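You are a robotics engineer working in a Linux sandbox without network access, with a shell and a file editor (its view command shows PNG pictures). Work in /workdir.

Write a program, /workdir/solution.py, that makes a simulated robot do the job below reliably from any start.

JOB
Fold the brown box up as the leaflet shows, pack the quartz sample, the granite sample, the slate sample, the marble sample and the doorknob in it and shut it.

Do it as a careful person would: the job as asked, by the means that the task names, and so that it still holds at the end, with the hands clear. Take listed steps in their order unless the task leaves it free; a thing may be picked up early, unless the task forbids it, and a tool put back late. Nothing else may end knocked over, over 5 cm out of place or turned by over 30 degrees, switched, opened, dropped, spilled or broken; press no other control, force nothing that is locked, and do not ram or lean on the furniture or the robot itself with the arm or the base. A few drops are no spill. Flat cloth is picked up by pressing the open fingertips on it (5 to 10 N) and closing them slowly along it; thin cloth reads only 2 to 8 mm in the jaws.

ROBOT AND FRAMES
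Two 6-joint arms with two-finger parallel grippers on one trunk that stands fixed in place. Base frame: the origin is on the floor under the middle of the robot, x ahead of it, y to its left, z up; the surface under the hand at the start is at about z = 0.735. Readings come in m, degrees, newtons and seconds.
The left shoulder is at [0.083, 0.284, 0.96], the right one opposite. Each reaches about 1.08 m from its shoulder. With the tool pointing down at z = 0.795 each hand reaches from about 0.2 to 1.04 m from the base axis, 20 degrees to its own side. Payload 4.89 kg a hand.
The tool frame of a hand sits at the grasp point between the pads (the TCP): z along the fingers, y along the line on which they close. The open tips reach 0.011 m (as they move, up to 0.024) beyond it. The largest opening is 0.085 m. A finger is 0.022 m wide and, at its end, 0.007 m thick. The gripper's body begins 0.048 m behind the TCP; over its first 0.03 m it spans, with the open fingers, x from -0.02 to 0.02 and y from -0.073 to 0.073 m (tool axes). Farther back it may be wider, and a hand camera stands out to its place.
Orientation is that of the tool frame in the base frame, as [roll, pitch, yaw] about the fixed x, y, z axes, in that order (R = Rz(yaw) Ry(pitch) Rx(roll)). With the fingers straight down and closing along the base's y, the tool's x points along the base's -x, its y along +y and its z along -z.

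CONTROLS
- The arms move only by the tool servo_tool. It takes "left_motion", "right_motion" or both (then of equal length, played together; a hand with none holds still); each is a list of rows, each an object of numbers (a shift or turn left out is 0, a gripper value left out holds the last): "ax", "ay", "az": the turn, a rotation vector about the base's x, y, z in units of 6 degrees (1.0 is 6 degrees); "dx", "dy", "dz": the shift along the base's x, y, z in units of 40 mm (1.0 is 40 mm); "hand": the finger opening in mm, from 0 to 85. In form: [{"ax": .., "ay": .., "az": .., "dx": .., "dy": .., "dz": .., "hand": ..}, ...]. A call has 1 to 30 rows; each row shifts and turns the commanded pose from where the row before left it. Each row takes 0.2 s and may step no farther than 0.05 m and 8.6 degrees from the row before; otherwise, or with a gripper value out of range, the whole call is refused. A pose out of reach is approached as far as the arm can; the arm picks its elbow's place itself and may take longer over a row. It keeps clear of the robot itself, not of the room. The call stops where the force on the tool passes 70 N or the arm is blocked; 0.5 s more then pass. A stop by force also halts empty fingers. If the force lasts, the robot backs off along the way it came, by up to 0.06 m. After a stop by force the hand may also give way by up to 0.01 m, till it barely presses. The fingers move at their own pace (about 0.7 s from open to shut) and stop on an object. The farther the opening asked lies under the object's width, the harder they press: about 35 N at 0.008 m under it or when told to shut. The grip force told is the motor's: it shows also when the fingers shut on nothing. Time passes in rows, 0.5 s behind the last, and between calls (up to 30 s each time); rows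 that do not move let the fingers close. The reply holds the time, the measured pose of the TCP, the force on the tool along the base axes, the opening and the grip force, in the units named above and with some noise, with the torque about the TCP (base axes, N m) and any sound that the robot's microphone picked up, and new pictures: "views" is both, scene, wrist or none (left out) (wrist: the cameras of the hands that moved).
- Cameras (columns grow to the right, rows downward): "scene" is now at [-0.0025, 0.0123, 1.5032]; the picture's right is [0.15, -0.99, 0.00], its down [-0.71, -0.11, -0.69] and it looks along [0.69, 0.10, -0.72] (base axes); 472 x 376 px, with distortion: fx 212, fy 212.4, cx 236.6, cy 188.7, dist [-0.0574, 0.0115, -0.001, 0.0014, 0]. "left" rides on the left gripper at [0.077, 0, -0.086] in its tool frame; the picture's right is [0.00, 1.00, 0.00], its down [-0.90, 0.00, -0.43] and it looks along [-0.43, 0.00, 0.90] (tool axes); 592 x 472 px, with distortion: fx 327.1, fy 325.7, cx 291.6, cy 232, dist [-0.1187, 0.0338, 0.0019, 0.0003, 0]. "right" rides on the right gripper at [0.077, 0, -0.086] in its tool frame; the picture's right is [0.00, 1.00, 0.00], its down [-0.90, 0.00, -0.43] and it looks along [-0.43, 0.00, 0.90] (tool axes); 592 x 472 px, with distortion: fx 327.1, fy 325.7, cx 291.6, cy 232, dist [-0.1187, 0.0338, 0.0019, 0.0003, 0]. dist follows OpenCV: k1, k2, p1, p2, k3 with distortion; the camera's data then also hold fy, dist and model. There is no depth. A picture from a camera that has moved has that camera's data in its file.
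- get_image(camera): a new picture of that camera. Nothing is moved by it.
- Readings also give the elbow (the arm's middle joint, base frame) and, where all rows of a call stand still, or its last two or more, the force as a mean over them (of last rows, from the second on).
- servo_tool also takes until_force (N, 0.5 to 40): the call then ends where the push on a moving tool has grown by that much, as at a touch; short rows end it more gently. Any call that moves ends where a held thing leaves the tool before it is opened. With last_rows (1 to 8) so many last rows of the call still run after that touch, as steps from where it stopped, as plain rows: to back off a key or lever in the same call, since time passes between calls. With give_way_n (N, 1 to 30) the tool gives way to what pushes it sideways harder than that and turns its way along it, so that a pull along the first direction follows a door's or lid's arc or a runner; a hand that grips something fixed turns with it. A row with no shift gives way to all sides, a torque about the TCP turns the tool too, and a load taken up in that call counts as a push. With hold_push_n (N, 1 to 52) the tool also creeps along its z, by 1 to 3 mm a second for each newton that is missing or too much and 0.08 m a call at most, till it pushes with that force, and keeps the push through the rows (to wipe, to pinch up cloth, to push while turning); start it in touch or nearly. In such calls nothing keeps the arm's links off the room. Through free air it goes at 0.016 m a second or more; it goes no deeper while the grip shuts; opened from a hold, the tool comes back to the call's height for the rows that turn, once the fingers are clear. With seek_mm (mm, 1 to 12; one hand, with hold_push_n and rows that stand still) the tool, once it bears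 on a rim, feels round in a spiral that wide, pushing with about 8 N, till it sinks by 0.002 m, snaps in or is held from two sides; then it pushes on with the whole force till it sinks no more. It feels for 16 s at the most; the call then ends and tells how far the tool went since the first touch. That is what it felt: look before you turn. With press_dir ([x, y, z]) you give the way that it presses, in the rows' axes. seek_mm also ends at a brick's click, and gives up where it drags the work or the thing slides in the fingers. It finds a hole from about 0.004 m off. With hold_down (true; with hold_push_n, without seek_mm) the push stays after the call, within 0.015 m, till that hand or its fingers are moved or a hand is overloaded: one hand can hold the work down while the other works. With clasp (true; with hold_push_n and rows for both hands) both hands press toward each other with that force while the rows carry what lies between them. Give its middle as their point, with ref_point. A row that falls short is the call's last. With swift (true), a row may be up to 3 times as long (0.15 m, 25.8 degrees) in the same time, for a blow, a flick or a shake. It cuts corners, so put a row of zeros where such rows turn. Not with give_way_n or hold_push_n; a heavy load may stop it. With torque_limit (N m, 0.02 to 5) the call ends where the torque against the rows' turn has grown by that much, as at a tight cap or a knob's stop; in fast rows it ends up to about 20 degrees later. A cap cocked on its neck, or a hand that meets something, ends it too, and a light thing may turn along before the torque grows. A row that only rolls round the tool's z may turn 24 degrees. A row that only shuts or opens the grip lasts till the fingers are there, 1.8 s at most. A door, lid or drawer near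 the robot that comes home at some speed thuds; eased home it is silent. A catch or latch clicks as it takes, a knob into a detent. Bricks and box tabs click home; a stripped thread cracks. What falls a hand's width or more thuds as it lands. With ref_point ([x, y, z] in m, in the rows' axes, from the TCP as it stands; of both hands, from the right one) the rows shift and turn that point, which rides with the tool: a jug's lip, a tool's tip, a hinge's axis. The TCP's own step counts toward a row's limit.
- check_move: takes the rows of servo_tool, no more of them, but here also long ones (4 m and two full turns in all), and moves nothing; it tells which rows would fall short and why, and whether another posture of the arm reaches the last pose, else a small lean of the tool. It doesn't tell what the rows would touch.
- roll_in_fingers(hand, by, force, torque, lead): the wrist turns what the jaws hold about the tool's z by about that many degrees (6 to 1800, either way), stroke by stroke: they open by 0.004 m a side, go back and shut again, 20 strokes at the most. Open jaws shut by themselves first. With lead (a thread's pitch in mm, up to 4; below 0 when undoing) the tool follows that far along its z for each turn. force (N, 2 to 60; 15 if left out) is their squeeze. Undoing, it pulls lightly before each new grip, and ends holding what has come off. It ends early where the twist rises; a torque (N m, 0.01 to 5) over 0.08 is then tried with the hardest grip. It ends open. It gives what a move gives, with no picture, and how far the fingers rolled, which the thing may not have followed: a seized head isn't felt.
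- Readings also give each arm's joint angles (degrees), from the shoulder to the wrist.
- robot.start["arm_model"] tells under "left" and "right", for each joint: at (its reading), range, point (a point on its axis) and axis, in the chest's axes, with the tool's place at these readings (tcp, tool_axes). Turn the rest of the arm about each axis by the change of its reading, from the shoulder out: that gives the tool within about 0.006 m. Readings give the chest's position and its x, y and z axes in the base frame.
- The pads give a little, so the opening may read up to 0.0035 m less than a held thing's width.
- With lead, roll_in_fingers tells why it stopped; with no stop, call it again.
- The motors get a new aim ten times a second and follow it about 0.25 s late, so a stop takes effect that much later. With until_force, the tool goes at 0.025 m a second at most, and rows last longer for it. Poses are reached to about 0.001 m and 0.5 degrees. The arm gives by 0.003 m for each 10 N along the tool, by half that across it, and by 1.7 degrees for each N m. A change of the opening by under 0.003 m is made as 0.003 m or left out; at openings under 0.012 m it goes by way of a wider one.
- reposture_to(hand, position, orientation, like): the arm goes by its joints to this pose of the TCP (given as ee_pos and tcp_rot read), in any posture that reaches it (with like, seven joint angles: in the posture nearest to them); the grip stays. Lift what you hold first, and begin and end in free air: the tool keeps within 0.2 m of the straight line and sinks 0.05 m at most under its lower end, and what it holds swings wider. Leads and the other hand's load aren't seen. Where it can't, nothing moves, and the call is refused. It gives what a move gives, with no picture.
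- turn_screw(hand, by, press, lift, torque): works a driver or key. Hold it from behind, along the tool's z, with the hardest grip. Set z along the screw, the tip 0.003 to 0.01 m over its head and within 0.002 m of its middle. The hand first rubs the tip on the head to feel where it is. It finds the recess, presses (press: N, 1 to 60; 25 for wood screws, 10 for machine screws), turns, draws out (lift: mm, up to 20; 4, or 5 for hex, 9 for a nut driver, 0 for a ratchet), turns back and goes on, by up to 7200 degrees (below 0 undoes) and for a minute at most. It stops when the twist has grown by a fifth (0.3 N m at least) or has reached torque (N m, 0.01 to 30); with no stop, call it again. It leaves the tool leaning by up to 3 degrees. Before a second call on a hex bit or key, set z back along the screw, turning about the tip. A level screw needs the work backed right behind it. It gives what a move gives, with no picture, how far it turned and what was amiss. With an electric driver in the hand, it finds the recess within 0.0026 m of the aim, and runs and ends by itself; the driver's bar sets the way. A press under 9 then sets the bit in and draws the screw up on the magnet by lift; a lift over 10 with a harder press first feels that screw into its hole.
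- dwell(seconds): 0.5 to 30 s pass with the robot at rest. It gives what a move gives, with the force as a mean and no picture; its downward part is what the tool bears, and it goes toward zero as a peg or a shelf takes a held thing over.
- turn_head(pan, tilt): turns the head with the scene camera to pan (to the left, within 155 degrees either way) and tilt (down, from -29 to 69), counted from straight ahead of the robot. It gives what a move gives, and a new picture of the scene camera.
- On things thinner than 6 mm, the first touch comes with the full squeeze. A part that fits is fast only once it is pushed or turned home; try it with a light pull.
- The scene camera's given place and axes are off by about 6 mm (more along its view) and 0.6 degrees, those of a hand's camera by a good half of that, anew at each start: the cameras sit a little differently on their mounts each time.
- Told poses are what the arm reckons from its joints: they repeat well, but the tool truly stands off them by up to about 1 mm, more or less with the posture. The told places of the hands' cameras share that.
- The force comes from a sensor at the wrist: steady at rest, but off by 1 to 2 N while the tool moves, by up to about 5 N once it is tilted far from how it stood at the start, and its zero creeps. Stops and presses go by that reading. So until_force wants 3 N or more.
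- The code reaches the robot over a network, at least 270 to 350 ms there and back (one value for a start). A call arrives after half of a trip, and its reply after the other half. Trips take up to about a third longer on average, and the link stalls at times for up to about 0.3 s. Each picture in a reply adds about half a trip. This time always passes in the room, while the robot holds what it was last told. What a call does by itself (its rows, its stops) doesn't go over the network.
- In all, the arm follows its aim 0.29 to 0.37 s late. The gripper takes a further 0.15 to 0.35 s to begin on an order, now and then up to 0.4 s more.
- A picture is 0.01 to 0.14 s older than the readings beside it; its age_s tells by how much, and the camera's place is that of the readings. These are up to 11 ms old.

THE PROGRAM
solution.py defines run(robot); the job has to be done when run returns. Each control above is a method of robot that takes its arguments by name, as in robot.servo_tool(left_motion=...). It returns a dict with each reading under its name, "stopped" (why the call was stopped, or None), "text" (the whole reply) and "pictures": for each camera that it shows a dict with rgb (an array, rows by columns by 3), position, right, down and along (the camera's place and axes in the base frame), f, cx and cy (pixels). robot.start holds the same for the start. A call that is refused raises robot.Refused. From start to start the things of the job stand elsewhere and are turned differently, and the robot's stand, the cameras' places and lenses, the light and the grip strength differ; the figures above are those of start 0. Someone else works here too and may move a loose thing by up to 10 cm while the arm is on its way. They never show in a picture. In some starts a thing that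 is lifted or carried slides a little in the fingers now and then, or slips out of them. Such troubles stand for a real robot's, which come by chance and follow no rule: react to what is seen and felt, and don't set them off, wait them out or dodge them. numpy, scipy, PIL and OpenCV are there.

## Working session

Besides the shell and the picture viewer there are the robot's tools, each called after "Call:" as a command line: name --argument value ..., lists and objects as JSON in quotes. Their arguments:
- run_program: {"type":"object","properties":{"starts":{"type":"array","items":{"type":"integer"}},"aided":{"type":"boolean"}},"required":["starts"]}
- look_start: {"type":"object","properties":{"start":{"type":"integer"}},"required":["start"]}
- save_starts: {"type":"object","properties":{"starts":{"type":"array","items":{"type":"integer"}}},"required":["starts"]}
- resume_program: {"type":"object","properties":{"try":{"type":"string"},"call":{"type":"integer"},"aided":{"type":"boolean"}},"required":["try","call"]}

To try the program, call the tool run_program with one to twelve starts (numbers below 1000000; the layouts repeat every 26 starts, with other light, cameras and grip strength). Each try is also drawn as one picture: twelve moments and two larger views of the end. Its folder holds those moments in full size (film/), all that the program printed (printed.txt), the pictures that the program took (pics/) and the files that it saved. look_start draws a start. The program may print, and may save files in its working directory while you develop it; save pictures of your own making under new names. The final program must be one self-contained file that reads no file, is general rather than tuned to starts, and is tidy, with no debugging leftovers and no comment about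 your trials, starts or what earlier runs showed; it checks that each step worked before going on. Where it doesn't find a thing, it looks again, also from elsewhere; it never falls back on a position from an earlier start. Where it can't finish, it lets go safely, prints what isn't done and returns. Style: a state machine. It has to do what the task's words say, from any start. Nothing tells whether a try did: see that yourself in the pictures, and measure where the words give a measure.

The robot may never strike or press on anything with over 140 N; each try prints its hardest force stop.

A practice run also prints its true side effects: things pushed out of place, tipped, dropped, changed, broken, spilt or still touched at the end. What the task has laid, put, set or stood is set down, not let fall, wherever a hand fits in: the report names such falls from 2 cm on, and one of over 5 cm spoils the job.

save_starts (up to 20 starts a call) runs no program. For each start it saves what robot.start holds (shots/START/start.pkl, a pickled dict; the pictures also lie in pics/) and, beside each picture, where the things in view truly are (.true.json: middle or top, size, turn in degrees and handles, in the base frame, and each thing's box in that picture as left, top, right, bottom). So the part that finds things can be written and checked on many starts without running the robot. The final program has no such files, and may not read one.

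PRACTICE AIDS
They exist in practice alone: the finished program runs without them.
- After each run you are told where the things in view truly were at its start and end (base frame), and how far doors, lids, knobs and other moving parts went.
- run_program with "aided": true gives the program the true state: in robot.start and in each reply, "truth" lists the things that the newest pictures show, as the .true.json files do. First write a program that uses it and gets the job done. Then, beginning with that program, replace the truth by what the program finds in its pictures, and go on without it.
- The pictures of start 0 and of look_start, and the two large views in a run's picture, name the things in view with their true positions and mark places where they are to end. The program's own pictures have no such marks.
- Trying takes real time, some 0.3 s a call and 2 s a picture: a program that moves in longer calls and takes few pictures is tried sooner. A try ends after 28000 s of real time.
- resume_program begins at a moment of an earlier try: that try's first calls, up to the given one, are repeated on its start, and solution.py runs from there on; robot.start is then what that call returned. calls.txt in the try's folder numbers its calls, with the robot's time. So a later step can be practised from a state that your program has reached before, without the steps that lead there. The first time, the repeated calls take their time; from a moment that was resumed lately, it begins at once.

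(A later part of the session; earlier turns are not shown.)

```bash
cd /workdir; tail -70 solution.py | head -30; python3 -c "import ast;ast.parse(open('solution.py').read())" && echo ok; cat dev/build.py; free -m
```

```text
for _n in Job.STEPS: wrap(_n)
USUAL = dict(pack=6, place_blank=2, fold_front_ears=2, fold_back_ears=2, fold_wings=2)
def run(robot):
    note(robot.start)
    job = D.job = Job(robot)
    if SNAP:
        job.state = SNAP['state']; D.n = SNAP.get('n', 0); job.holder = SNAP['holder']; job.eyes.edge = SNAP['edge']; job.goal_y = SNAP['goal_y']; job.snag_depths = SNAP.get('depths', {}); job.hands.frame = job.eyes.frame = Frame(*SNAP['frame']); job.eyes.angles.update(SNAP['angles'])
        job.things = {k: Thing(UPRIGHT[k == 'doorknob'], Frame(*v['frame']), v['floor'], v['fit'], np.array(v['look'])) for k, v in SNAP['things'].items()}; job.bent_to = SNAP['bent_to']; job.visits.update(SNAP['visits']); job.visits[job.state] -= 1
        job.hands.told_opening.update(SNAP['told']); job.hands.clicks = SNAP.get('clicks', 0); job.eyes.mounts = {k: np.array(v) for k, v in SNAP['mounts'].items()}
    job.STEPS = {k: k for k in Job.STEPS}
    try: job.run()
    except Stop: pass
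    print('END', f"t{job.hands.reply['clock']:.0f}", f'n{D.n}', angs(), {k: v for k, v in job.visits.items() if v > USUAL.get(k, 1)})
T0 = time.time()
_call2 = Hands.call
def call2(self, control, **a):
    if time.time() - T0 > WALL * 60 and D.state in ('free_blank', 'place_blank'): tr('WALL'); raise Stop
    return _call2(self, control, **a)
Hands.call = call2

KEY = {0.204: 'a', 0.2925: 'b', 0.1821: 'c', 0.3631: 'a', 0.3112: 'b', 0.2666: 'c', 0.2303: 'd', 0.3071: 'e', 0.1408: 'f', 0.2555: 'g'}
def survey(self):
    D.state = 'survey'
    for spot in (None, (700, 220), (620, 120)):
        view = self.view('left', spot and self.over_table(*spot, 330, lean=3))
        if self.eyes.find_blank(view) and self.eyes.find_edge(view): break
    self.hands.frame = self.eyes.frame; self.goal_y = self.eyes.frame.y
    return 'place_blank'
Job.survey = survey
def free_blank(self):
ok
"""build.py [final] [truth=0/1] [stop=state] [verbose=1] [snap=RUN:n] [out=path]"""
import sys,glob,json,re,ast
o=dict(a.split('=',1) if '=' in a else (a,'1') for a in sys.argv[1:])
src=''.join(open(f).read() for f in sorted(glob.glob('/workdir/dev/src/*.py')))
if 'final' not in o:
    snap=None
    if 'snap' in o:
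        r,n=o['snap'].split(':')
        for l in open(glob.glob(f'/workdir/runs/{r}*/trace.txt')[0]):
            if l.startswith('==') and f' n={n} ' in l: snap=eval(l.split('SNAP',1)[1]); snap['n']=int(n)
        assert snap
    src+=f"\n\nFAKE={int(o.get('fake',0))}; STOP_AT={o.get('stop')!r}; VERBOSE={int(o.get('verbose',0))}; WALL={int(o.get('wall',999))}; SNAP={snap!r}\n"+open('/workdir/dev/shim.py').read()
    if 'extra' in o: src+='\n'+open(o['extra']).read()
open(o.get('out','/workdir/solution.py'),'w').write(src)
               total        used        free      shared  buff/cache   available
Mem:            3984         264        3796          13          94        3720
Swap:              0           0           0
```

Call:
run_program --starts '[140,166,192,178,204,230,154,180,102,128]' --aided true

```text
start 140: the program ran to its end; ended at 119 s after 62 calls; force stops 0; side effects: child tee was pushed out of place; picture: runs/056_start140/film.png
truly, at the start (base frame, m): brown box middle [0.869, 0.236, 0.738], turned -5.0 degrees; quartz sample middle [0.77, -0.091, 0.753], turned -90.0 degrees; brown box inside top [0.869, 0.237, 0.74], turned -5.0 degrees; granite sample middle [0.77, -0.023, 0.753], turned -90.0 degrees; slate sample middle [0.856, -0.091, 0.753], turned -90.0 degrees; marble sample middle [0.856, -0.023, 0.753], turned -90.0 degrees; doorknob middle [0.932, -0.057, 0.754], turned -90.0 degrees; brown box left front ear middle [0.759, 0.138, 0.737], turned to 0.5 degrees (shut 90.0, open 0.0); brown box left side middle [0.768, 0.245, 0.737], turned to 0.2 degrees (shut 90.0, open 0.0); brown box left back ear middle [0.779, 0.35, 0.738], turned to -0.0 degrees (shut 90.0, open 0.0); brown box front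 wall middle [0.859, 0.13, 0.738], turned to 0.3 degrees (shut 90.0, open 0.0); brown box wall top middle [0.856, 0.103, 0.737], turned to 0.0 degrees (shut 90.0, open 0.0); brown box inner wall middle [0.854, 0.076, 0.737], turned to 0.0 degrees (shut 90.0, open 0.0)
truly, at the end (base frame, m): brown box middle [0.841, 0.232, 0.738], turned -3.0 degrees; quartz sample middle [0.77, -0.091, 0.753], turned -90.0 degrees; brown box inside top [0.841, 0.234, 0.739], turned -3.0 degrees; granite sample middle [0.77, -0.023, 0.753], turned -90.0 degrees; slate sample middle [0.856, -0.091, 0.753], turned -90.0 degrees; marble sample middle [0.856, -0.023, 0.753], turned -90.0 degrees; doorknob middle [0.932, -0.057, 0.754], turned -90.0 degrees; brown box front wall middle [0.835, 0.127, 0.737], turned to 0.7 degrees (shut 90.0, open 0.0); brown box wall top middle [0.833, 0.099, 0.737], turned to 0.2 degrees (shut 90.0, open 0.0); brown box inner wall middle [0.831, 0.072, 0.737], turned to 0.2 degrees (shut 90.0, open 0.0); brown box left front ear middle [0.734, 0.131, 0.737], turned to 0.7 degrees (shut 90.0, open 0.0); brown box right front ear middle [0.935, 0.119, 0.738], turned to 0.6 degrees (shut 90.0, open 0.0); brown box left side middle [0.741, 0.238, 0.738], turned to 0.7 degrees (shut 90.0, open 0.0); brown box right side middle [0.942, 0.226, 0.739], turned to 2.0 degrees (shut 90.0, open 0.0); blue swatch board middle [0.85, -0.057, 0.739], turned -90.0 degrees; brown box back wall middle [0.847, 0.338, 0.738], turned to -1.7 degrees (shut 90.0, open 0.0)
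truly, parts that move: brown box left front ear turns from 90 (shut) to 0 (open) degrees: 0.5 at the start, 0.5 to 0.7 on the way, 0.7 at the end; brown box left side turns from 90 (shut) to 0 (open) degrees: 0.2 at the start, 0.2 to 0.7 on the way, 0.7 at the end; brown box left back ear turns from 90 (shut) to 0 (open) degrees: -0 at the start, -0 to -0 on the way, 0 at the end; brown box front wall turns from 90 (shut) to 0 (open) degrees: 0.3 at the start, 0.3 to 0.7 on the way, 0.7 at the end; brown box wall top turns from 90 (shut) to 0 (open) degrees: 0 at the start, 0 to 0.2 on the way, 0.2 at the end; brown box inner wall turns from 90 (shut) to 0 (open) degrees: 0 at the start, 0 to 0.2 on the way, 0.2 at the end; brown box right front ear turns from 90 (shut) to 0 (open) degrees: -0 at the start, -0 to 0.6 on the way, 0.6 at the end; brown box back wall turns from 90 (shut) to 0 (open) degrees: -0.7 at the start, -1.7 to 1 on the way, -1.7 at the end
END t117 n62  {}

start 166: the program ran to its end; ended at 68 s after 30 calls; force stops 1, the hardest at 72 N; side effects: none; picture: runs/056_start166/film.png
truly, at the start (base frame, m): brown box middle [0.869, 0.236, 0.738], turned -5.0 degrees; quartz sample middle [0.77, -0.091, 0.753], turned -90.0 degrees; brown box inside top [0.869, 0.237, 0.74], turned -5.0 degrees; granite sample middle [0.77, -0.023, 0.753], turned -90.0 degrees; slate sample middle [0.856, -0.091, 0.753], turned -90.0 degrees; marble sample middle [0.856, -0.023, 0.753], turned -90.0 degrees; doorknob middle [0.932, -0.057, 0.754], turned -90.0 degrees; brown box left side middle [0.768, 0.245, 0.737], turned to 0.2 degrees (shut 90.0, open 0.0); brown box left back ear middle [0.779, 0.35, 0.738], turned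 to -0.0 degrees (shut 90.0, open 0.0); brown box left front ear middle [0.759, 0.138, 0.737], turned to 0.5 degrees (shut 90.0, open 0.0); brown box left lid wing middle [0.798, 0.453, 0.737], turned to 0.0 degrees (shut 90.0, open 0.0); brown box back wall middle [0.879, 0.341, 0.739], turned to -0.7 degrees (shut 90.0, open 0.0); brown box front wall middle [0.859, 0.13, 0.738], turned to 0.3 degrees (shut 90.0, open 0.0); brown box lid middle [0.888, 0.441, 0.738], turned to -0.3 degrees (shut 90.0, open 0.0); brown box wall top middle [0.856, 0.103, 0.737], turned to 0.0 degrees (shut 90.0, open 0.0); brown box inner wall middle [0.854, 0.076, 0.737], turned to 0.0 degrees (shut 90.0, open 0.0)
truly, at the end (base frame, m): brown box middle [0.829, 0.243, 0.737], turned 0.0 degrees; quartz sample middle [0.77, -0.091, 0.753], turned -90.0 degrees; brown box inside top [0.829, 0.245, 0.738], turned 0.0 degrees; granite sample middle [0.77, -0.023, 0.753], turned -90.0 degrees; slate sample middle [0.856, -0.091, 0.753], turned -90.0 degrees; marble sample middle [0.856, -0.023, 0.753], turned -90.0 degrees; doorknob middle [0.932, -0.057, 0.754], turned -90.0 degrees; brown box front wall middle [0.828, 0.138, 0.737], turned to 0.1 degrees (shut 90.0, open 0.0); brown box wall top middle [0.828, 0.11, 0.737], turned to 0.1 degrees (shut 90.0, open 0.0); brown box inner wall middle [0.828, 0.083, 0.737], turned to 0.1 degrees (shut 90.0, open 0.0); brown box right front ear middle [0.925, 0.135, 0.749], turned to 0.0 degrees (shut 90.0, open 0.0); brown box left front ear middle [0.728, 0.137, 0.737], turned to 0.4 degrees (shut 90.0, open 0.0); brown box right side middle [0.926, 0.243, 0.749], turned to 31.3 degrees (shut 90.0, open 0.0); brown box left side middle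 [0.728, 0.244, 0.737], turned to 0.6 degrees (shut 90.0, open 0.0); blue swatch board middle [0.85, -0.057, 0.739], turned -90.0 degrees; brown box back wall middle [0.83, 0.349, 0.737], turned to 0.0 degrees (shut 90.0, open 0.0)
truly, parts that move: brown box left side turns from 90 (shut) to 0 (open) degrees: 0.2 at the start, 0.2 to 0.6 on the way, 0.6 at the end; brown box left back ear turns from 90 (shut) to 0 (open) degrees: -0 at the start, -0 to 0.4 on the way, 0.4 at the end; brown box left front ear turns from 90 (shut) to 0 (open) degrees: 0.5 at the start, 0.4 to 0.5 on the way, 0.4 at the end; brown box left lid wing turns from 90 (shut) to 0 (open) degrees: 0 at the start, 0 to 0 on the way, 0 at the end; brown box back wall turns from 90 (shut) to 0 (open) degrees: -0.7 at the start, -0.7 to 1.3 on the way, 0 at the end; brown box front wall turns from 90 (shut) to 0 (open) degrees: 0.3 at the start, 0 to 0.7 on the way, 0.1 at the end; brown box lid turns from 90 (shut) to 0 (open) degrees: -0.3 at the start, -0.3 to 0 on the way, -0.2 at the end; brown box wall top turns from 90 (shut) to 0 (open) degrees: 0 at the start, 0 to 0.1 on the way, 0.1 at the end
Trouble while trying to free_blank: stopped in row 3 (right hand): the force on the tool passed its limit at 72 N (the readings are from after the stop); the commanded pose is now the measured one
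END t67 n30 fs=31 {}

start 192: the program ran to its end; ended at 113 s after 62 calls; force stops 0; side effects: child tee was pushed out of place; picture: runs/056_start192/film.png
truly, at the start (base frame, m): brown box middle [0.869, 0.236, 0.738], turned -5.0 degrees; quartz sample middle [0.77, -0.091, 0.753], turned -90.0 degrees; brown box inside top [0.869, 0.237, 0.74], turned -5.0 degrees; granite sample middle [0.77, -0.023, 0.753], turned -90.0 degrees; slate sample middle [0.856, -0.091, 0.753], turned -90.0 degrees; marble sample middle [0.856, -0.023, 0.753], turned -90.0 degrees; doorknob middle [0.932, -0.057, 0.754], turned -90.0 degrees; brown box left front ear middle [0.759, 0.138, 0.737], turned to 0.5 degrees (shut 90.0, open 0.0); brown box left side middle [0.768, 0.245, 0.737], turned to 0.2 degrees (shut 90.0, open 0.0); brown box left back ear middle [0.779, 0.35, 0.738], turned to -0.0 degrees (shut 90.0, open 0.0); brown box front wall middle [0.859, 0.13, 0.738], turned to 0.3 degrees (shut 90.0, open 0.0); brown box wall top middle [0.856, 0.103, 0.737], turned to 0.0 degrees (shut 90.0, open 0.0); brown box inner wall middle [0.854, 0.076, 0.737], turned to 0.0 degrees (shut 90.0, open 0.0)
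truly, at the end (base frame, m): brown box middle [0.84, 0.239, 0.737], turned -2.0 degrees; quartz sample middle [0.77, -0.091, 0.753], turned -90.0 degrees; brown box inside top [0.84, 0.241, 0.739], turned -2.0 degrees; granite sample middle [0.77, -0.023, 0.753], turned -90.0 degrees; slate sample middle [0.856, -0.091, 0.753], turned -90.0 degrees; marble sample middle [0.856, -0.023, 0.753], turned -90.0 degrees; doorknob middle [0.932, -0.057, 0.754], turned -90.0 degrees; brown box front wall middle [0.837, 0.134, 0.737], turned to 0.7 degrees (shut 90.0, open 0.0); brown box wall top middle [0.836, 0.106, 0.737], turned to 1.4 degrees (shut 90.0, open 0.0); brown box inner wall middle [0.836, 0.079, 0.738], turned to 0.1 degrees (shut 90.0, open 0.0); brown box left front ear middle [0.737, 0.135, 0.737], turned to 0.7 degrees (shut 90.0, open 0.0); brown box right front ear middle [0.938, 0.129, 0.739], turned to 0.5 degrees (shut 90.0, open 0.0); brown box left side middle [0.74, 0.242, 0.737], turned to 0.6 degrees (shut 90.0, open 0.0); brown box right side middle [0.941, 0.236, 0.74], turned to 4.3 degrees (shut 90.0, open 0.0); blue swatch board middle [0.85, -0.057, 0.739], turned -90.0 degrees; brown box back wall middle [0.843, 0.345, 0.738], turned to -1.2 degrees (shut 90.0, open 0.0)
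truly, parts that move: brown box left front ear turns from 90 (shut) to 0 (open) degrees: 0.5 at the start, 0.5 to 0.7 on the way, 0.7 at the end; brown box left side turns from 90 (shut) to 0 (open) degrees: 0.2 at the start, 0.2 to 0.6 on the way, 0.6 at the end; brown box left back ear turns from 90 (shut) to 0 (open) degrees: -0 at the start, -0 to 0.2 on the way, 0.2 at the end; brown box front wall turns from 90 (shut) to 0 (open) degrees: 0.3 at the start, 0.3 to 1 on the way, 0.7 at the end; brown box wall top turns from 90 (shut) to 0 (open) degrees: 0 at the start, 0 to 1.4 on the way, 1.4 at the end; brown box inner wall turns from 90 (shut) to 0 (open) degrees: 0 at the start, 0 to 0.1 on the way, 0.1 at the end; brown box right front ear turns from 90 (shut) to 0 (open) degrees: -0 at the start, -0 to 0.5 on the way, 0.5 at the end; brown box back wall turns from 90 (shut) to 0 (open) degrees: -0.7 at the start, -1.2 to 1.3 on the way, -1.2 at the end
END t111 n62 fs=4 {}

start 178: the program ran to its end; ended at 105 s after 50 calls; force stops 0; side effects: child tee was pushed out of place; sample box front is still touched; sample box lid is still touched; picture: runs/056_start178/film.png
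truly, at the start (base frame, m): brown box middle [0.815, 0.239, 0.738], turned -11.0 degrees; quartz sample middle [0.715, -0.111, 0.753], turned -84.0 degrees; brown box inside top [0.816, 0.241, 0.74], turned -11.0 degrees; granite sample middle [0.708, -0.044, 0.753], turned -84.0 degrees; slate sample middle [0.801, -0.102, 0.753], turned -84.0 degrees; marble sample middle [0.794, -0.034, 0.753], turned -84.0 degrees; doorknob middle [0.873, -0.06, 0.754], turned -84.0 degrees; brown box left back ear middle [0.737, 0.362, 0.739], turned to -0.0 degrees (shut 90.0, open 0.0); brown box left side middle [0.717, 0.259, 0.737], turned to 0.2 degrees (shut 90.0, open 0.0); brown box left lid wing middle [0.768, 0.462, 0.737], turned to -0.0 degrees (shut 90.0, open 0.0); brown box back wall middle [0.836, 0.343, 0.739], turned to -0.9 degrees (shut 90.0, open 0.0); brown box lid middle [0.856, 0.442, 0.738], turned to -0.3 degrees (shut 90.0, open 0.0); brown box left front ear middle [0.696, 0.154, 0.737], turned to 0.6 degrees (shut 90.0, open 0.0); brown box right back ear middle [0.935, 0.323, 0.74], turned to -0.4 degrees (shut 90.0, open 0.0); brown box front wall middle [0.795, 0.135, 0.737], turned to 0.4 degrees (shut 90.0, open 0.0); brown box lid flap middle [0.875, 0.536, 0.737], turned to 0.1 degrees (shut 90.0, open 0.0)
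truly, at the end (base frame, m): brown box middle [0.788, 0.245, 0.737], turned -10.0 degrees; quartz sample middle [0.715, -0.111, 0.753], turned -84.0 degrees; brown box inside top [0.789, 0.247, 0.739], turned -10.0 degrees; granite sample middle [0.708, -0.044, 0.753], turned -84.0 degrees; slate sample middle [0.801, -0.102, 0.753], turned -84.0 degrees; marble sample middle [0.794, -0.034, 0.753], turned -84.0 degrees; doorknob middle [0.873, -0.06, 0.754], turned -84.0 degrees; brown box lid middle [0.825, 0.448, 0.737], turned to 0.7 degrees (shut 90.0, open 0.0); brown box front wall middle [0.769, 0.141, 0.736], turned to 0.6 degrees (shut 90.0, open 0.0); brown box wall top middle [0.764, 0.114, 0.737], turned to 0.7 degrees (shut 90.0, open 0.0); brown box inner wall middle [0.76, 0.088, 0.737], turned to 0.1 degrees (shut 90.0, open 0.0); brown box right lid wing middle [0.915, 0.435, 0.738], turned to 2.7 degrees (shut 90.0, open 0.0); brown box lid flap middle [0.843, 0.542, 0.737], turned to 0.7 degrees (shut 90.0, open 0.0); brown box right front ear middle [0.868, 0.121, 0.737], turned to 0.6 degrees (shut 90.0, open 0.0); brown box left lid wing middle [0.737, 0.467, 0.737], turned to 0.1 degrees (shut 90.0, open 0.0); brown box back wall middle [0.807, 0.349, 0.738], turned to -1.6 degrees (shut 90.0, open 0.0)
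truly, parts that move: brown box left back ear turns from 90 (shut) to 0 (open) degrees: -0 at the start, -0 to -0 on the way, -0 at the end; brown box left side turns from 90 (shut) to 0 (open) degrees: 0.2 at the start, 0.2 to 0.4 on the way, 0.4 at the end; brown box left lid wing turns from 90 (shut) to 0 (open) degrees: -0 at the start, -0 to 0.1 on the way, 0.1 at the end; brown box back wall turns from 90 (shut) to 0 (open) degrees: -0.9 at the start, -1.6 to 1.1 on the way, -1.6 at the end; brown box lid turns from 90 (shut) to 0 (open) degrees: -0.3 at the start, -0.3 to 1 on the way, 0.7 at the end; brown box left front ear turns from 90 (shut) to 0 (open) degrees: 0.6 at the start, 0.6 to 0.6 on the way, 0.6 at the end; brown box right back ear turns from 90 (shut) to 0 (open) degrees: -0.4 at the start, -0.4 to 3.7 on the way, 0.8 at the end; brown box front wall turns from 90 (shut) to 0 (open) degrees: 0.4 at the start, 0.4 to 0.6 on the way, 0.6 at the end
END t105 n50  {}

start 204: the program ran to its end; ended at 98 s after 49 calls; force stops 0; side effects: child tee was pushed out of place; picture: runs/056_start204/film.png
truly, at the start (base frame, m): brown box middle [0.815, 0.239, 0.738], turned -11.0 degrees; quartz sample middle [0.715, -0.111, 0.753], turned -84.0 degrees; brown box inside top [0.816, 0.241, 0.74], turned -11.0 degrees; granite sample middle [0.708, -0.044, 0.753], turned -84.0 degrees; slate sample middle [0.801, -0.102, 0.753], turned -84.0 degrees; marble sample middle [0.794, -0.034, 0.753], turned -84.0 degrees; doorknob middle [0.873, -0.06, 0.754], turned -84.0 degrees; brown box left side middle [0.717, 0.259, 0.737], turned to 0.2 degrees (shut 90.0, open 0.0); brown box left back ear middle [0.737,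 0.362, 0.739], turned to -0.0 degrees (shut 90.0, open 0.0); blue swatch board middle [0.791, -0.069, 0.739], turned -84.0 degrees; brown box left front ear middle [0.696, 0.154, 0.737], turned to 0.6 degrees (shut 90.0, open 0.0); brown box left lid wing middle [0.768, 0.462, 0.737], turned to -0.0 degrees (shut 90.0, open 0.0); brown box back wall middle [0.836, 0.343, 0.739], turned to -0.9 degrees (shut 90.0, open 0.0); brown box front wall middle [0.795, 0.135, 0.737], turned to 0.4 degrees (shut 90.0, open 0.0); brown box wall top middle [0.789, 0.109, 0.737], turned to 0.1 degrees (shut 90.0, open 0.0); brown box lid middle [0.856, 0.442, 0.738], turned to -0.3 degrees (shut 90.0, open 0.0)
truly, at the end (base frame, m): brown box middle [0.792, 0.244, 0.738], turned -12.0 degrees; quartz sample middle [0.715, -0.111, 0.753], turned -84.0 degrees; brown box inside top [0.792, 0.245, 0.74], turned -12.0 degrees; granite sample middle [0.708, -0.044, 0.753], turned -84.0 degrees; slate sample middle [0.801, -0.102, 0.753], turned -84.0 degrees; marble sample middle [0.794, -0.034, 0.753], turned -84.0 degrees; doorknob middle [0.873, -0.06, 0.754], turned -84.0 degrees; brown box front wall middle [0.769, 0.14, 0.737], turned to 0.8 degrees (shut 90.0, open 0.0); brown box wall top middle [0.763, 0.114, 0.738], turned to 0.3 degrees (shut 90.0, open 0.0); brown box inner wall middle [0.757, 0.087, 0.738], turned to 0.1 degrees (shut 90.0, open 0.0); brown box right front ear middle [0.867, 0.117, 0.739], turned to 0.8 degrees (shut 90.0, open 0.0); brown box left front ear middle [0.67, 0.16, 0.737], turned to 0.8 degrees (shut 90.0, open 0.0); brown box right side middle [0.89, 0.222, 0.74], turned to 1.4 degrees (shut 90.0, open 0.0); brown box left side middle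 [0.693, 0.265, 0.737], turned to 0.6 degrees (shut 90.0, open 0.0); blue swatch board middle [0.791, -0.069, 0.739], turned -84.0 degrees; brown box back wall middle [0.814, 0.347, 0.739], turned to -0.8 degrees (shut 90.0, open 0.0)
truly, parts that move: brown box left side turns from 90 (shut) to 0 (open) degrees: 0.2 at the start, 0.2 to 0.6 on the way, 0.6 at the end; brown box left back ear turns from 90 (shut) to 0 (open) degrees: -0 at the start, -0 to -0 on the way, -0 at the end; brown box left front ear turns from 90 (shut) to 0 (open) degrees: 0.6 at the start, 0.6 to 0.8 on the way, 0.8 at the end; brown box left lid wing turns from 90 (shut) to 0 (open) degrees: -0 at the start, -0 to -0 on the way, -0 at the end; brown box back wall turns from 90 (shut) to 0 (open) degrees: -0.9 at the start, -1.5 to 1.2 on the way, -0.8 at the end; brown box front wall turns from 90 (shut) to 0 (open) degrees: 0.4 at the start, 0.4 to 0.9 on the way, 0.8 at the end; brown box wall top turns from 90 (shut) to 0 (open) degrees: 0.1 at the start, 0.1 to 0.3 on the way, 0.3 at the end; brown box lid turns from 90 (shut) to 0 (open) degrees: -0.3 at the start, -0.6 to 0.7 on the way, -0.1 at the end
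END t96 n49  {}

start 230: the program ran to its end; ended at 111 s after 61 calls; force stops 0; side effects: child tee was pushed out of place; picture: runs/056_start230/film.png
truly, at the start (base frame, m): brown box middle [0.815, 0.239, 0.738], turned -11.0 degrees; quartz sample middle [0.716, -0.111, 0.753], turned -84.0 degrees; brown box inside top [0.816, 0.241, 0.74], turned -11.0 degrees; granite sample middle [0.708, -0.043, 0.753], turned -84.0 degrees; slate sample middle [0.801, -0.102, 0.753], turned -84.0 degrees; marble sample middle [0.794, -0.034, 0.753], turned -84.0 degrees; doorknob middle [0.873, -0.06, 0.754], turned -84.0 degrees; brown box left side middle [0.717, 0.259, 0.737], turned to 0.2 degrees (shut 90.0, open 0.0); brown box left front ear middle [0.696, 0.154, 0.737], turned to 0.6 degrees (shut 90.0, open 0.0); brown box left back ear middle [0.737, 0.362, 0.739], turned to -0.0 degrees (shut 90.0, open 0.0); brown box front wall middle [0.795, 0.136, 0.737], turned to 0.4 degrees (shut 90.0, open 0.0); brown box back wall middle [0.836, 0.343, 0.739], turned to -0.9 degrees (shut 90.0, open 0.0); brown box wall top middle [0.789, 0.109, 0.737], turned to 0.1 degrees (shut 90.0, open 0.0); brown box left lid wing middle [0.768, 0.462, 0.737], turned to -0.0 degrees (shut 90.0, open 0.0); brown box inner wall middle [0.784, 0.082, 0.737], turned to 0.1 degrees (shut 90.0, open 0.0); brown box lid middle [0.856, 0.442, 0.738], turned to -0.3 degrees (shut 90.0, open 0.0)
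truly, at the end (base frame, m): brown box middle [0.792, 0.245, 0.738], turned -14.0 degrees; quartz sample middle [0.716, -0.111, 0.753], turned -84.0 degrees; brown box inside top [0.792, 0.246, 0.739], turned -14.0 degrees; granite sample middle [0.708, -0.043, 0.753], turned -84.0 degrees; slate sample middle [0.801, -0.102, 0.753], turned -84.0 degrees; marble sample middle [0.794, -0.034, 0.753], turned -84.0 degrees; doorknob middle [0.873, -0.06, 0.754], turned -84.0 degrees; brown box front wall middle [0.766, 0.142, 0.737], turned to 0.6 degrees (shut 90.0, open 0.0); brown box wall top middle [0.759, 0.116, 0.737], turned to 0.6 degrees (shut 90.0, open 0.0); brown box inner wall middle [0.753, 0.089, 0.738], turned to 0.1 degrees (shut 90.0, open 0.0); brown box left front ear middle [0.668, 0.165, 0.737], turned to 0.6 degrees (shut 90.0, open 0.0); brown box right front ear middle [0.863, 0.116, 0.739], turned to 0.6 degrees (shut 90.0, open 0.0); brown box left side middle [0.694, 0.269, 0.737], turned to 0.6 degrees (shut 90.0, open 0.0); brown box right side middle [0.889, 0.22, 0.739], turned to 1.2 degrees (shut 90.0, open 0.0); blue swatch board middle [0.791, -0.069, 0.739], turned -84.0 degrees; brown box back wall middle [0.818, 0.347, 0.738], turned to -0.7 degrees (shut 90.0, open 0.0)
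truly, parts that move: brown box left side turns from 90 (shut) to 0 (open) degrees: 0.2 at the start, 0.2 to 0.6 on the way, 0.6 at the end; brown box left front ear turns from 90 (shut) to 0 (open) degrees: 0.6 at the start, 0.6 to 0.6 on the way, 0.6 at the end; brown box left back ear turns from 90 (shut) to 0 (open) degrees: -0 at the start, -0 to 0.1 on the way, 0.1 at the end; brown box front wall turns from 90 (shut) to 0 (open) degrees: 0.4 at the start, 0.3 to 0.6 on the way, 0.6 at the end; brown box back wall turns from 90 (shut) to 0 (open) degrees: -0.9 at the start, -0.9 to 1.3 on the way, -0.7 at the end; brown box wall top turns from 90 (shut) to 0 (open) degrees: 0.1 at the start, 0.1 to 0.6 on the way, 0.6 at the end; brown box left lid wing turns from 90 (shut) to 0 (open) degrees: -0 at the start, -0 to 0.2 on the way, 0.2 at the end; brown box inner wall turns from 90 (shut) to 0 (open) degrees: 0.1 at the start, 0.1 to 0.1 on the way, 0.1 at the end
END t110 n61  {}

start 154: the program ran to its end; ended at 76 s after 36 calls; force stops 1, the hardest at 70 N; side effects: child tee was pushed out of place; picture: runs/056_start154/film.png
truly, at the start (base frame, m): brown box middle [0.698, 0.205, 0.737], turned -31.0 degrees; quartz sample middle [0.647, -0.171, 0.753], turned -82.0 degrees; brown box inside top [0.698, 0.206, 0.738], turned -31.0 degrees; granite sample middle [0.637, -0.104, 0.753], turned -82.0 degrees; slate sample middle [0.732, -0.159, 0.753], turned -82.0 degrees; marble sample middle [0.722, -0.091, 0.753], turned -82.0 degrees; doorknob middle [0.802, -0.114, 0.754], turned -82.0 degrees; brown box left front ear middle [0.556, 0.163, 0.737], turned to 0.0 degrees (shut 90.0, open 0.0); brown box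 left side middle [0.611, 0.256, 0.737], turned to 0.1 degrees (shut 90.0, open 0.0); blue swatch board middle [0.721, -0.126, 0.739], turned -82.0 degrees; brown box front wall middle [0.644, 0.114, 0.737], turned to -0.0 degrees (shut 90.0, open 0.0); brown box wall top middle [0.63, 0.09, 0.737], turned to 0.0 degrees (shut 90.0, open 0.0); brown box left back ear middle [0.665, 0.346, 0.737], turned to 0.0 degrees (shut 90.0, open 0.0); brown box inner wall middle [0.616, 0.067, 0.737], turned to 0.0 degrees (shut 90.0, open 0.0); brown box back wall middle [0.751, 0.296, 0.737], turned to 0.5 degrees (shut 90.0, open 0.0); brown box right front ear middle [0.73, 0.061, 0.737], turned to -0.0 degrees (shut 90.0, open 0.0)
truly, at the end (base frame, m): brown box middle [0.64, 0.2, 0.737], turned -39.0 degrees; quartz sample middle [0.647, -0.171, 0.753], turned -82.0 degrees; brown box inside top [0.641, 0.201, 0.738], turned -39.0 degrees; granite sample middle [0.637, -0.104, 0.753], turned -82.0 degrees; slate sample middle [0.732, -0.159, 0.753], turned -82.0 degrees; marble sample middle [0.722, -0.091, 0.753], turned -82.0 degrees; brown box front wall middle [0.573, 0.118, 0.737], turned to 0.0 degrees (shut 90.0, open 0.0); brown box wall top middle [0.556, 0.097, 0.737], turned to 0.2 degrees (shut 90.0, open 0.0); brown box inner wall middle [0.539, 0.076, 0.737], turned to -0.0 degrees (shut 90.0, open 0.0); brown box right front ear middle [0.65, 0.053, 0.737], turned to 0.1 degrees (shut 90.0, open 0.0); brown box left front ear middle [0.495, 0.181, 0.737], turned to 0.3 degrees (shut 90.0, open 0.0); brown box right side middle [0.718, 0.136, 0.737], turned to 0.4 degrees (shut 90.0, open 0.0); brown box left side middle [0.563, 0.264, 0.737], turned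 to 0.8 degrees (shut 90.0, open 0.0); brown box back wall middle [0.708, 0.281, 0.737], turned to 0.2 degrees (shut 90.0, open 0.0); brown box right back ear middle [0.785, 0.217, 0.737], turned to 0.4 degrees (shut 90.0, open 0.0); brown box left back ear middle [0.63, 0.345, 0.737], turned to 0.4 degrees (shut 90.0, open 0.0)
truly, parts that move: brown box left front ear turns from 90 (shut) to 0 (open) degrees: 0 at the start, 0 to 0.3 on the way, 0.3 at the end; brown box left side turns from 90 (shut) to 0 (open) degrees: 0.1 at the start, 0.1 to 0.9 on the way, 0.8 at the end; brown box front wall turns from 90 (shut) to 0 (open) degrees: -0 at the start, -0 to 0.9 on the way, 0 at the end; brown box wall top turns from 90 (shut) to 0 (open) degrees: 0 at the start, 0 to 0.2 on the way, 0.2 at the end; brown box left back ear turns from 90 (shut) to 0 (open) degrees: 0 at the start, 0 to 0.4 on the way, 0.4 at the end; brown box inner wall turns from 90 (shut) to 0 (open) degrees: 0 at the start, 0 to 0 on the way, -0 at the end; brown box back wall turns from 90 (shut) to 0 (open) degrees: 0.5 at the start, -0.6 to 0.5 on the way, 0.2 at the end; brown box right front ear turns from 90 (shut) to 0 (open) degrees: -0 at the start, -0 to 0.1 on the way, 0.1 at the end
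Trouble while trying to free_blank: stopped in row 3 (right hand): the force on the tool passed its limit at 70 N (the readings are from after the stop); the commanded pose is now the measured one
END t75 n36  {}

start 180: the program ran to its end; ended at 75 s after 40 calls; force stops 1, the hardest at 78 N; side effects: child tee was pushed out of place; picture: runs/056_start180/film.png
truly, at the start (base frame, m): brown box middle [0.698, 0.205, 0.737], turned -31.0 degrees; quartz sample middle [0.647, -0.171, 0.753], turned -82.0 degrees; brown box inside top [0.698, 0.206, 0.738], turned -31.0 degrees; granite sample middle [0.637, -0.104, 0.753], turned -82.0 degrees; slate sample middle [0.732, -0.159, 0.753], turned -82.0 degrees; marble sample middle [0.722, -0.091, 0.753], turned -82.0 degrees; doorknob middle [0.802, -0.114, 0.754], turned -82.0 degrees; brown box left back ear middle [0.665, 0.346, 0.737], turned to 0.0 degrees (shut 90.0, open 0.0); brown box left side middle [0.611, 0.256, 0.737], turned to 0.1 degrees (shut 90.0, open 0.0); brown box back wall middle [0.751, 0.296, 0.737], turned to 0.5 degrees (shut 90.0, open 0.0); brown box left lid wing middle [0.726, 0.431, 0.738], turned to -0.0 degrees (shut 90.0, open 0.0); brown box lid middle [0.802, 0.382, 0.738], turned to 0.4 degrees (shut 90.0, open 0.0); blue swatch board middle [0.721, -0.126, 0.739], turned -82.0 degrees; brown box left front ear middle [0.556, 0.163, 0.737], turned to 0.0 degrees (shut 90.0, open 0.0); brown box right back ear middle [0.838, 0.244, 0.737], turned to -0.0 degrees (shut 90.0, open 0.0); brown box front wall middle [0.644, 0.114, 0.737], turned to -0.0 degrees (shut 90.0, open 0.0)
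truly, at the end (base frame, m): brown box middle [0.633, 0.196, 0.737], turned -33.0 degrees; quartz sample middle [0.647, -0.171, 0.753], turned -82.0 degrees; brown box inside top [0.634, 0.197, 0.739], turned -33.0 degrees; granite sample middle [0.637, -0.104, 0.753], turned -82.0 degrees; slate sample middle [0.732, -0.159, 0.753], turned -82.0 degrees; marble sample middle [0.722, -0.091, 0.753], turned -82.0 degrees; brown box front wall middle [0.575, 0.107, 0.737], turned to 0.5 degrees (shut 90.0, open 0.0); brown box wall top middle [0.56, 0.084, 0.737], turned to 0.2 degrees (shut 90.0, open 0.0); brown box inner wall middle [0.546, 0.061, 0.737], turned to 0.0 degrees (shut 90.0, open 0.0); brown box right front ear middle [0.659, 0.051, 0.737], turned to 0.5 degrees (shut 90.0, open 0.0); brown box left front ear middle [0.49, 0.16, 0.737], turned to 0.4 degrees (shut 90.0, open 0.0); brown box right side middle [0.717, 0.141, 0.738], turned to 0.7 degrees (shut 90.0, open 0.0); brown box left side middle [0.548, 0.251, 0.737], turned to 0.4 degrees (shut 90.0, open 0.0); brown box back wall middle [0.69, 0.285, 0.737], turned to -2.2 degrees (shut 90.0, open 0.0); brown box right back ear middle [0.774, 0.229, 0.739], turned to 0.6 degrees (shut 90.0, open 0.0); brown box left back ear middle [0.606, 0.339, 0.738], turned to 0.3 degrees (shut 90.0, open 0.0)
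truly, parts that move: brown box left back ear turns from 90 (shut) to 0 (open) degrees: 0 at the start, 0 to 0.3 on the way, 0.3 at the end; brown box left side turns from 90 (shut) to 0 (open) degrees: 0.1 at the start, 0.1 to 0.5 on the way, 0.4 at the end; brown box back wall turns from 90 (shut) to 0 (open) degrees: 0.5 at the start, -2.2 to 0.5 on the way, -2.2 at the end; brown box left lid wing turns from 90 (shut) to 0 (open) degrees: -0 at the start, -0 to 0.4 on the way, 0.4 at the end; brown box lid turns from 90 (shut) to 0 (open) degrees: 0.4 at the start, 0 to 25.1 on the way, 3.4 at the end; brown box left front ear turns from 90 (shut) to 0 (open) degrees: 0 at the start, 0 to 0.4 on the way, 0.4 at the end; brown box right back ear turns from 90 (shut) to 0 (open) degrees: -0 at the start, -0 to 0.7 on the way, 0.6 at the end; brown box front wall turns from 90 (shut) to 0 (open) degrees: -0 at the start, -0 to 0.5 on the way, 0.5 at the end
Trouble while trying to free_blank: stopped in row 3 (right hand): the force on the tool passed its limit at 78 N (the readings are from after the stop); the commanded pose is now the measured one
END t74 n40  {}

start 102: the program ran to its end; ended at 71 s after 37 calls; force stops 1, the hardest at 76 N; side effects: child tee was pushed out of place; picture: runs/056_start102/film.png
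truly, at the start (base frame, m): brown box middle [0.698, 0.205, 0.737], turned -31.0 degrees; quartz sample middle [0.647, -0.171, 0.753], turned -82.0 degrees; brown box inside top [0.698, 0.206, 0.738], turned -31.0 degrees; granite sample middle [0.637, -0.104, 0.753], turned -82.0 degrees; slate sample middle [0.732, -0.159, 0.753], turned -82.0 degrees; marble sample middle [0.722, -0.091, 0.753], turned -82.0 degrees; doorknob middle [0.802, -0.114, 0.754], turned -82.0 degrees; brown box left front ear middle [0.556, 0.163, 0.737], turned to 0.0 degrees (shut 90.0, open 0.0); brown box wall top middle [0.63, 0.09, 0.737], turned to 0.0 degrees (shut 90.0, open 0.0); brown box inner wall middle [0.616, 0.067, 0.737], turned to 0.0 degrees (shut 90.0, open 0.0); brown box front wall middle [0.644, 0.114, 0.737], turned to -0.0 degrees (shut 90.0, open 0.0); brown box left side middle [0.611, 0.256, 0.737], turned to 0.1 degrees (shut 90.0, open 0.0); brown box right front ear middle [0.73, 0.061, 0.737], turned to -0.0 degrees (shut 90.0, open 0.0); brown box left back ear middle [0.665, 0.346, 0.737], turned to 0.0 degrees (shut 90.0, open 0.0); brown box right side middle [0.784, 0.153, 0.737], turned to -0.0 degrees (shut 90.0, open 0.0); brown box back wall middle [0.751, 0.296, 0.737], turned to 0.5 degrees (shut 90.0, open 0.0)
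truly, at the end (base frame, m): brown box middle [0.635, 0.196, 0.737], turned -38.0 degrees; quartz sample middle [0.647, -0.171, 0.753], turned -82.0 degrees; brown box inside top [0.636, 0.197, 0.738], turned -38.0 degrees; granite sample middle [0.637, -0.104, 0.753], turned -82.0 degrees; slate sample middle [0.732, -0.159, 0.753], turned -82.0 degrees; marble sample middle [0.722, -0.091, 0.753], turned -82.0 degrees; doorknob middle [0.802, -0.114, 0.754], turned -82.0 degrees; brown box front wall middle [0.569, 0.113, 0.737], turned to 0.3 degrees (shut 90.0, open 0.0); brown box wall top middle [0.552, 0.091, 0.737], turned to 0.2 degrees (shut 90.0, open 0.0); brown box inner wall middle [0.536, 0.07, 0.737], turned to 0.1 degrees (shut 90.0, open 0.0); brown box right front ear middle [0.647, 0.05, 0.737], turned to 0.3 degrees (shut 90.0, open 0.0); brown box left front ear middle [0.489, 0.174, 0.737], turned to 0.5 degrees (shut 90.0, open 0.0); brown box right side middle [0.714, 0.134, 0.738], turned to 0.4 degrees (shut 90.0, open 0.0); brown box left side middle [0.555, 0.258, 0.737], turned to 1.1 degrees (shut 90.0, open 0.0); brown box back wall middle [0.7, 0.279, 0.737], turned to -0.2 degrees (shut 90.0, open 0.0); brown box right back ear middle [0.779, 0.217, 0.738], turned to 0.3 degrees (shut 90.0, open 0.0)
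truly, parts that move: brown box left front ear turns from 90 (shut) to 0 (open) degrees: 0 at the start, 0 to 0.5 on the way, 0.5 at the end; brown box wall top turns from 90 (shut) to 0 (open) degrees: 0 at the start, -0.1 to 0.2 on the way, 0.2 at the end; brown box inner wall turns from 90 (shut) to 0 (open) degrees: 0 at the start, 0 to 0.1 on the way, 0.1 at the end; brown box front wall turns from 90 (shut) to 0 (open) degrees: -0 at the start, -0.4 to 0.7 on the way, 0.3 at the end; brown box left side turns from 90 (shut) to 0 (open) degrees: 0.1 at the start, 0.1 to 1.1 on the way, 1.1 at the end; brown box right front ear turns from 90 (shut) to 0 (open) degrees: -0 at the start, -0 to 0.3 on the way, 0.3 at the end; brown box left back ear turns from 90 (shut) to 0 (open) degrees: 0 at the start, 0 to 0.3 on the way, 0.3 at the end; brown box right side turns from 90 (shut) to 0 (open) degrees: -0 at the start, -0 to 0.4 on the way, 0.4 at the end
Trouble while trying to free_blank: stopped in row 3 (right hand): the force on the tool passed its limit at 76 N (the readings are from after the stop); the commanded pose is now the measured one
END t70 n37  {}

start 128: the program ran to its end; ended at 105 s after 55 calls; force stops 1, the hardest at 80 N; side effects: child tee was pushed out of place; picture: runs/056_start128/film.png
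truly, at the start (base frame, m): brown box middle [0.698, 0.205, 0.737], turned -31.0 degrees; quartz sample middle [0.647, -0.171, 0.753], turned -82.0 degrees; brown box inside top [0.698, 0.206, 0.738], turned -31.0 degrees; granite sample middle [0.637, -0.104, 0.753], turned -82.0 degrees; slate sample middle [0.732, -0.159, 0.753], turned -82.0 degrees; marble sample middle [0.722, -0.091, 0.753], turned -82.0 degrees; doorknob middle [0.802, -0.114, 0.754], turned -82.0 degrees; brown box back wall middle [0.751, 0.296, 0.737], turned to 0.5 degrees (shut 90.0, open 0.0); brown box left side middle [0.611, 0.256, 0.737], turned to 0.1 degrees (shut 90.0, open 0.0); brown box left back ear middle [0.665, 0.346, 0.737], turned to 0.0 degrees (shut 90.0, open 0.0); brown box right side middle [0.784, 0.153, 0.737], turned to -0.0 degrees (shut 90.0, open 0.0); brown box right back ear middle [0.838, 0.244, 0.737], turned to -0.0 degrees (shut 90.0, open 0.0); brown box front wall middle [0.644, 0.114, 0.737], turned to -0.0 degrees (shut 90.0, open 0.0); brown box lid middle [0.802, 0.382, 0.738], turned to 0.4 degrees (shut 90.0, open 0.0); brown box left lid wing middle [0.726, 0.431, 0.738], turned to -0.0 degrees (shut 90.0, open 0.0); brown box left front ear middle [0.556, 0.163, 0.737], turned to 0.0 degrees (shut 90.0, open 0.0)
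truly, at the end (base frame, m): brown box middle [0.69, 0.237, 0.737], turned -28.0 degrees; quartz sample middle [0.647, -0.171, 0.753], turned -82.0 degrees; brown box inside top [0.691, 0.238, 0.738], turned -28.0 degrees; granite sample middle [0.637, -0.104, 0.753], turned -82.0 degrees; slate sample middle [0.732, -0.159, 0.753], turned -82.0 degrees; marble sample middle [0.722, -0.091, 0.753], turned -82.0 degrees; doorknob middle [0.802, -0.114, 0.754], turned -82.0 degrees; brown box wall top middle [0.627, 0.119, 0.737], turned to 0.2 degrees (shut 90.0, open 0.0); brown box front wall middle [0.64, 0.143, 0.737], turned to -0.0 degrees (shut 90.0, open 0.0); brown box inner wall middle [0.615, 0.095, 0.737], turned to 0.0 degrees (shut 90.0, open 0.0); brown box right front ear middle [0.728, 0.095, 0.737], turned to 0.4 degrees (shut 90.0, open 0.0); brown box left front ear middle [0.551, 0.189, 0.737], turned to 0.2 degrees (shut 90.0, open 0.0); brown box right side middle [0.779, 0.19, 0.737], turned to 0.9 degrees (shut 90.0, open 0.0); brown box left side middle [0.601, 0.284, 0.737], turned to 1.0 degrees (shut 90.0, open 0.0); brown box back wall middle [0.739, 0.33, 0.737], turned to 0.2 degrees (shut 90.0, open 0.0); brown box right back ear middle [0.828, 0.283, 0.737], turned to 0.5 degrees (shut 90.0, open 0.0)
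truly, parts that move: brown box back wall turns from 90 (shut) to 0 (open) degrees: 0.5 at the start, -0 to 0.8 on the way, 0.2 at the end; brown box left side turns from 90 (shut) to 0 (open) degrees: 0.1 at the start, 0.1 to 1.2 on the way, 1 at the end; brown box left back ear turns from 90 (shut) to 0 (open) degrees: 0 at the start, 0 to 1.1 on the way, 1.1 at the end; brown box right side turns from 90 (shut) to 0 (open) degrees: -0 at the start, -0 to 0.9 on the way, 0.9 at the end; brown box right back ear turns from 90 (shut) to 0 (open) degrees: -0 at the start, -0 to 0.5 on the way, 0.5 at the end; brown box front wall turns from 90 (shut) to 0 (open) degrees: -0 at the start, -0 to 0.4 on the way, -0 at the end; brown box lid turns from 90 (shut) to 0 (open) degrees: 0.4 at the start, -0.5 to 7.2 on the way, 1.1 at the end; brown box left lid wing turns from 90 (shut) to 0 (open) degrees: -0 at the start, -0 to -0 on the way, 0 at the end
Trouble while trying to free_blank: stopped in row 3 (right hand): the force on the tool passed its limit at 80 N (the readings are from after the stop); the commanded pose is now the measured one
END t105 n55  {}
```

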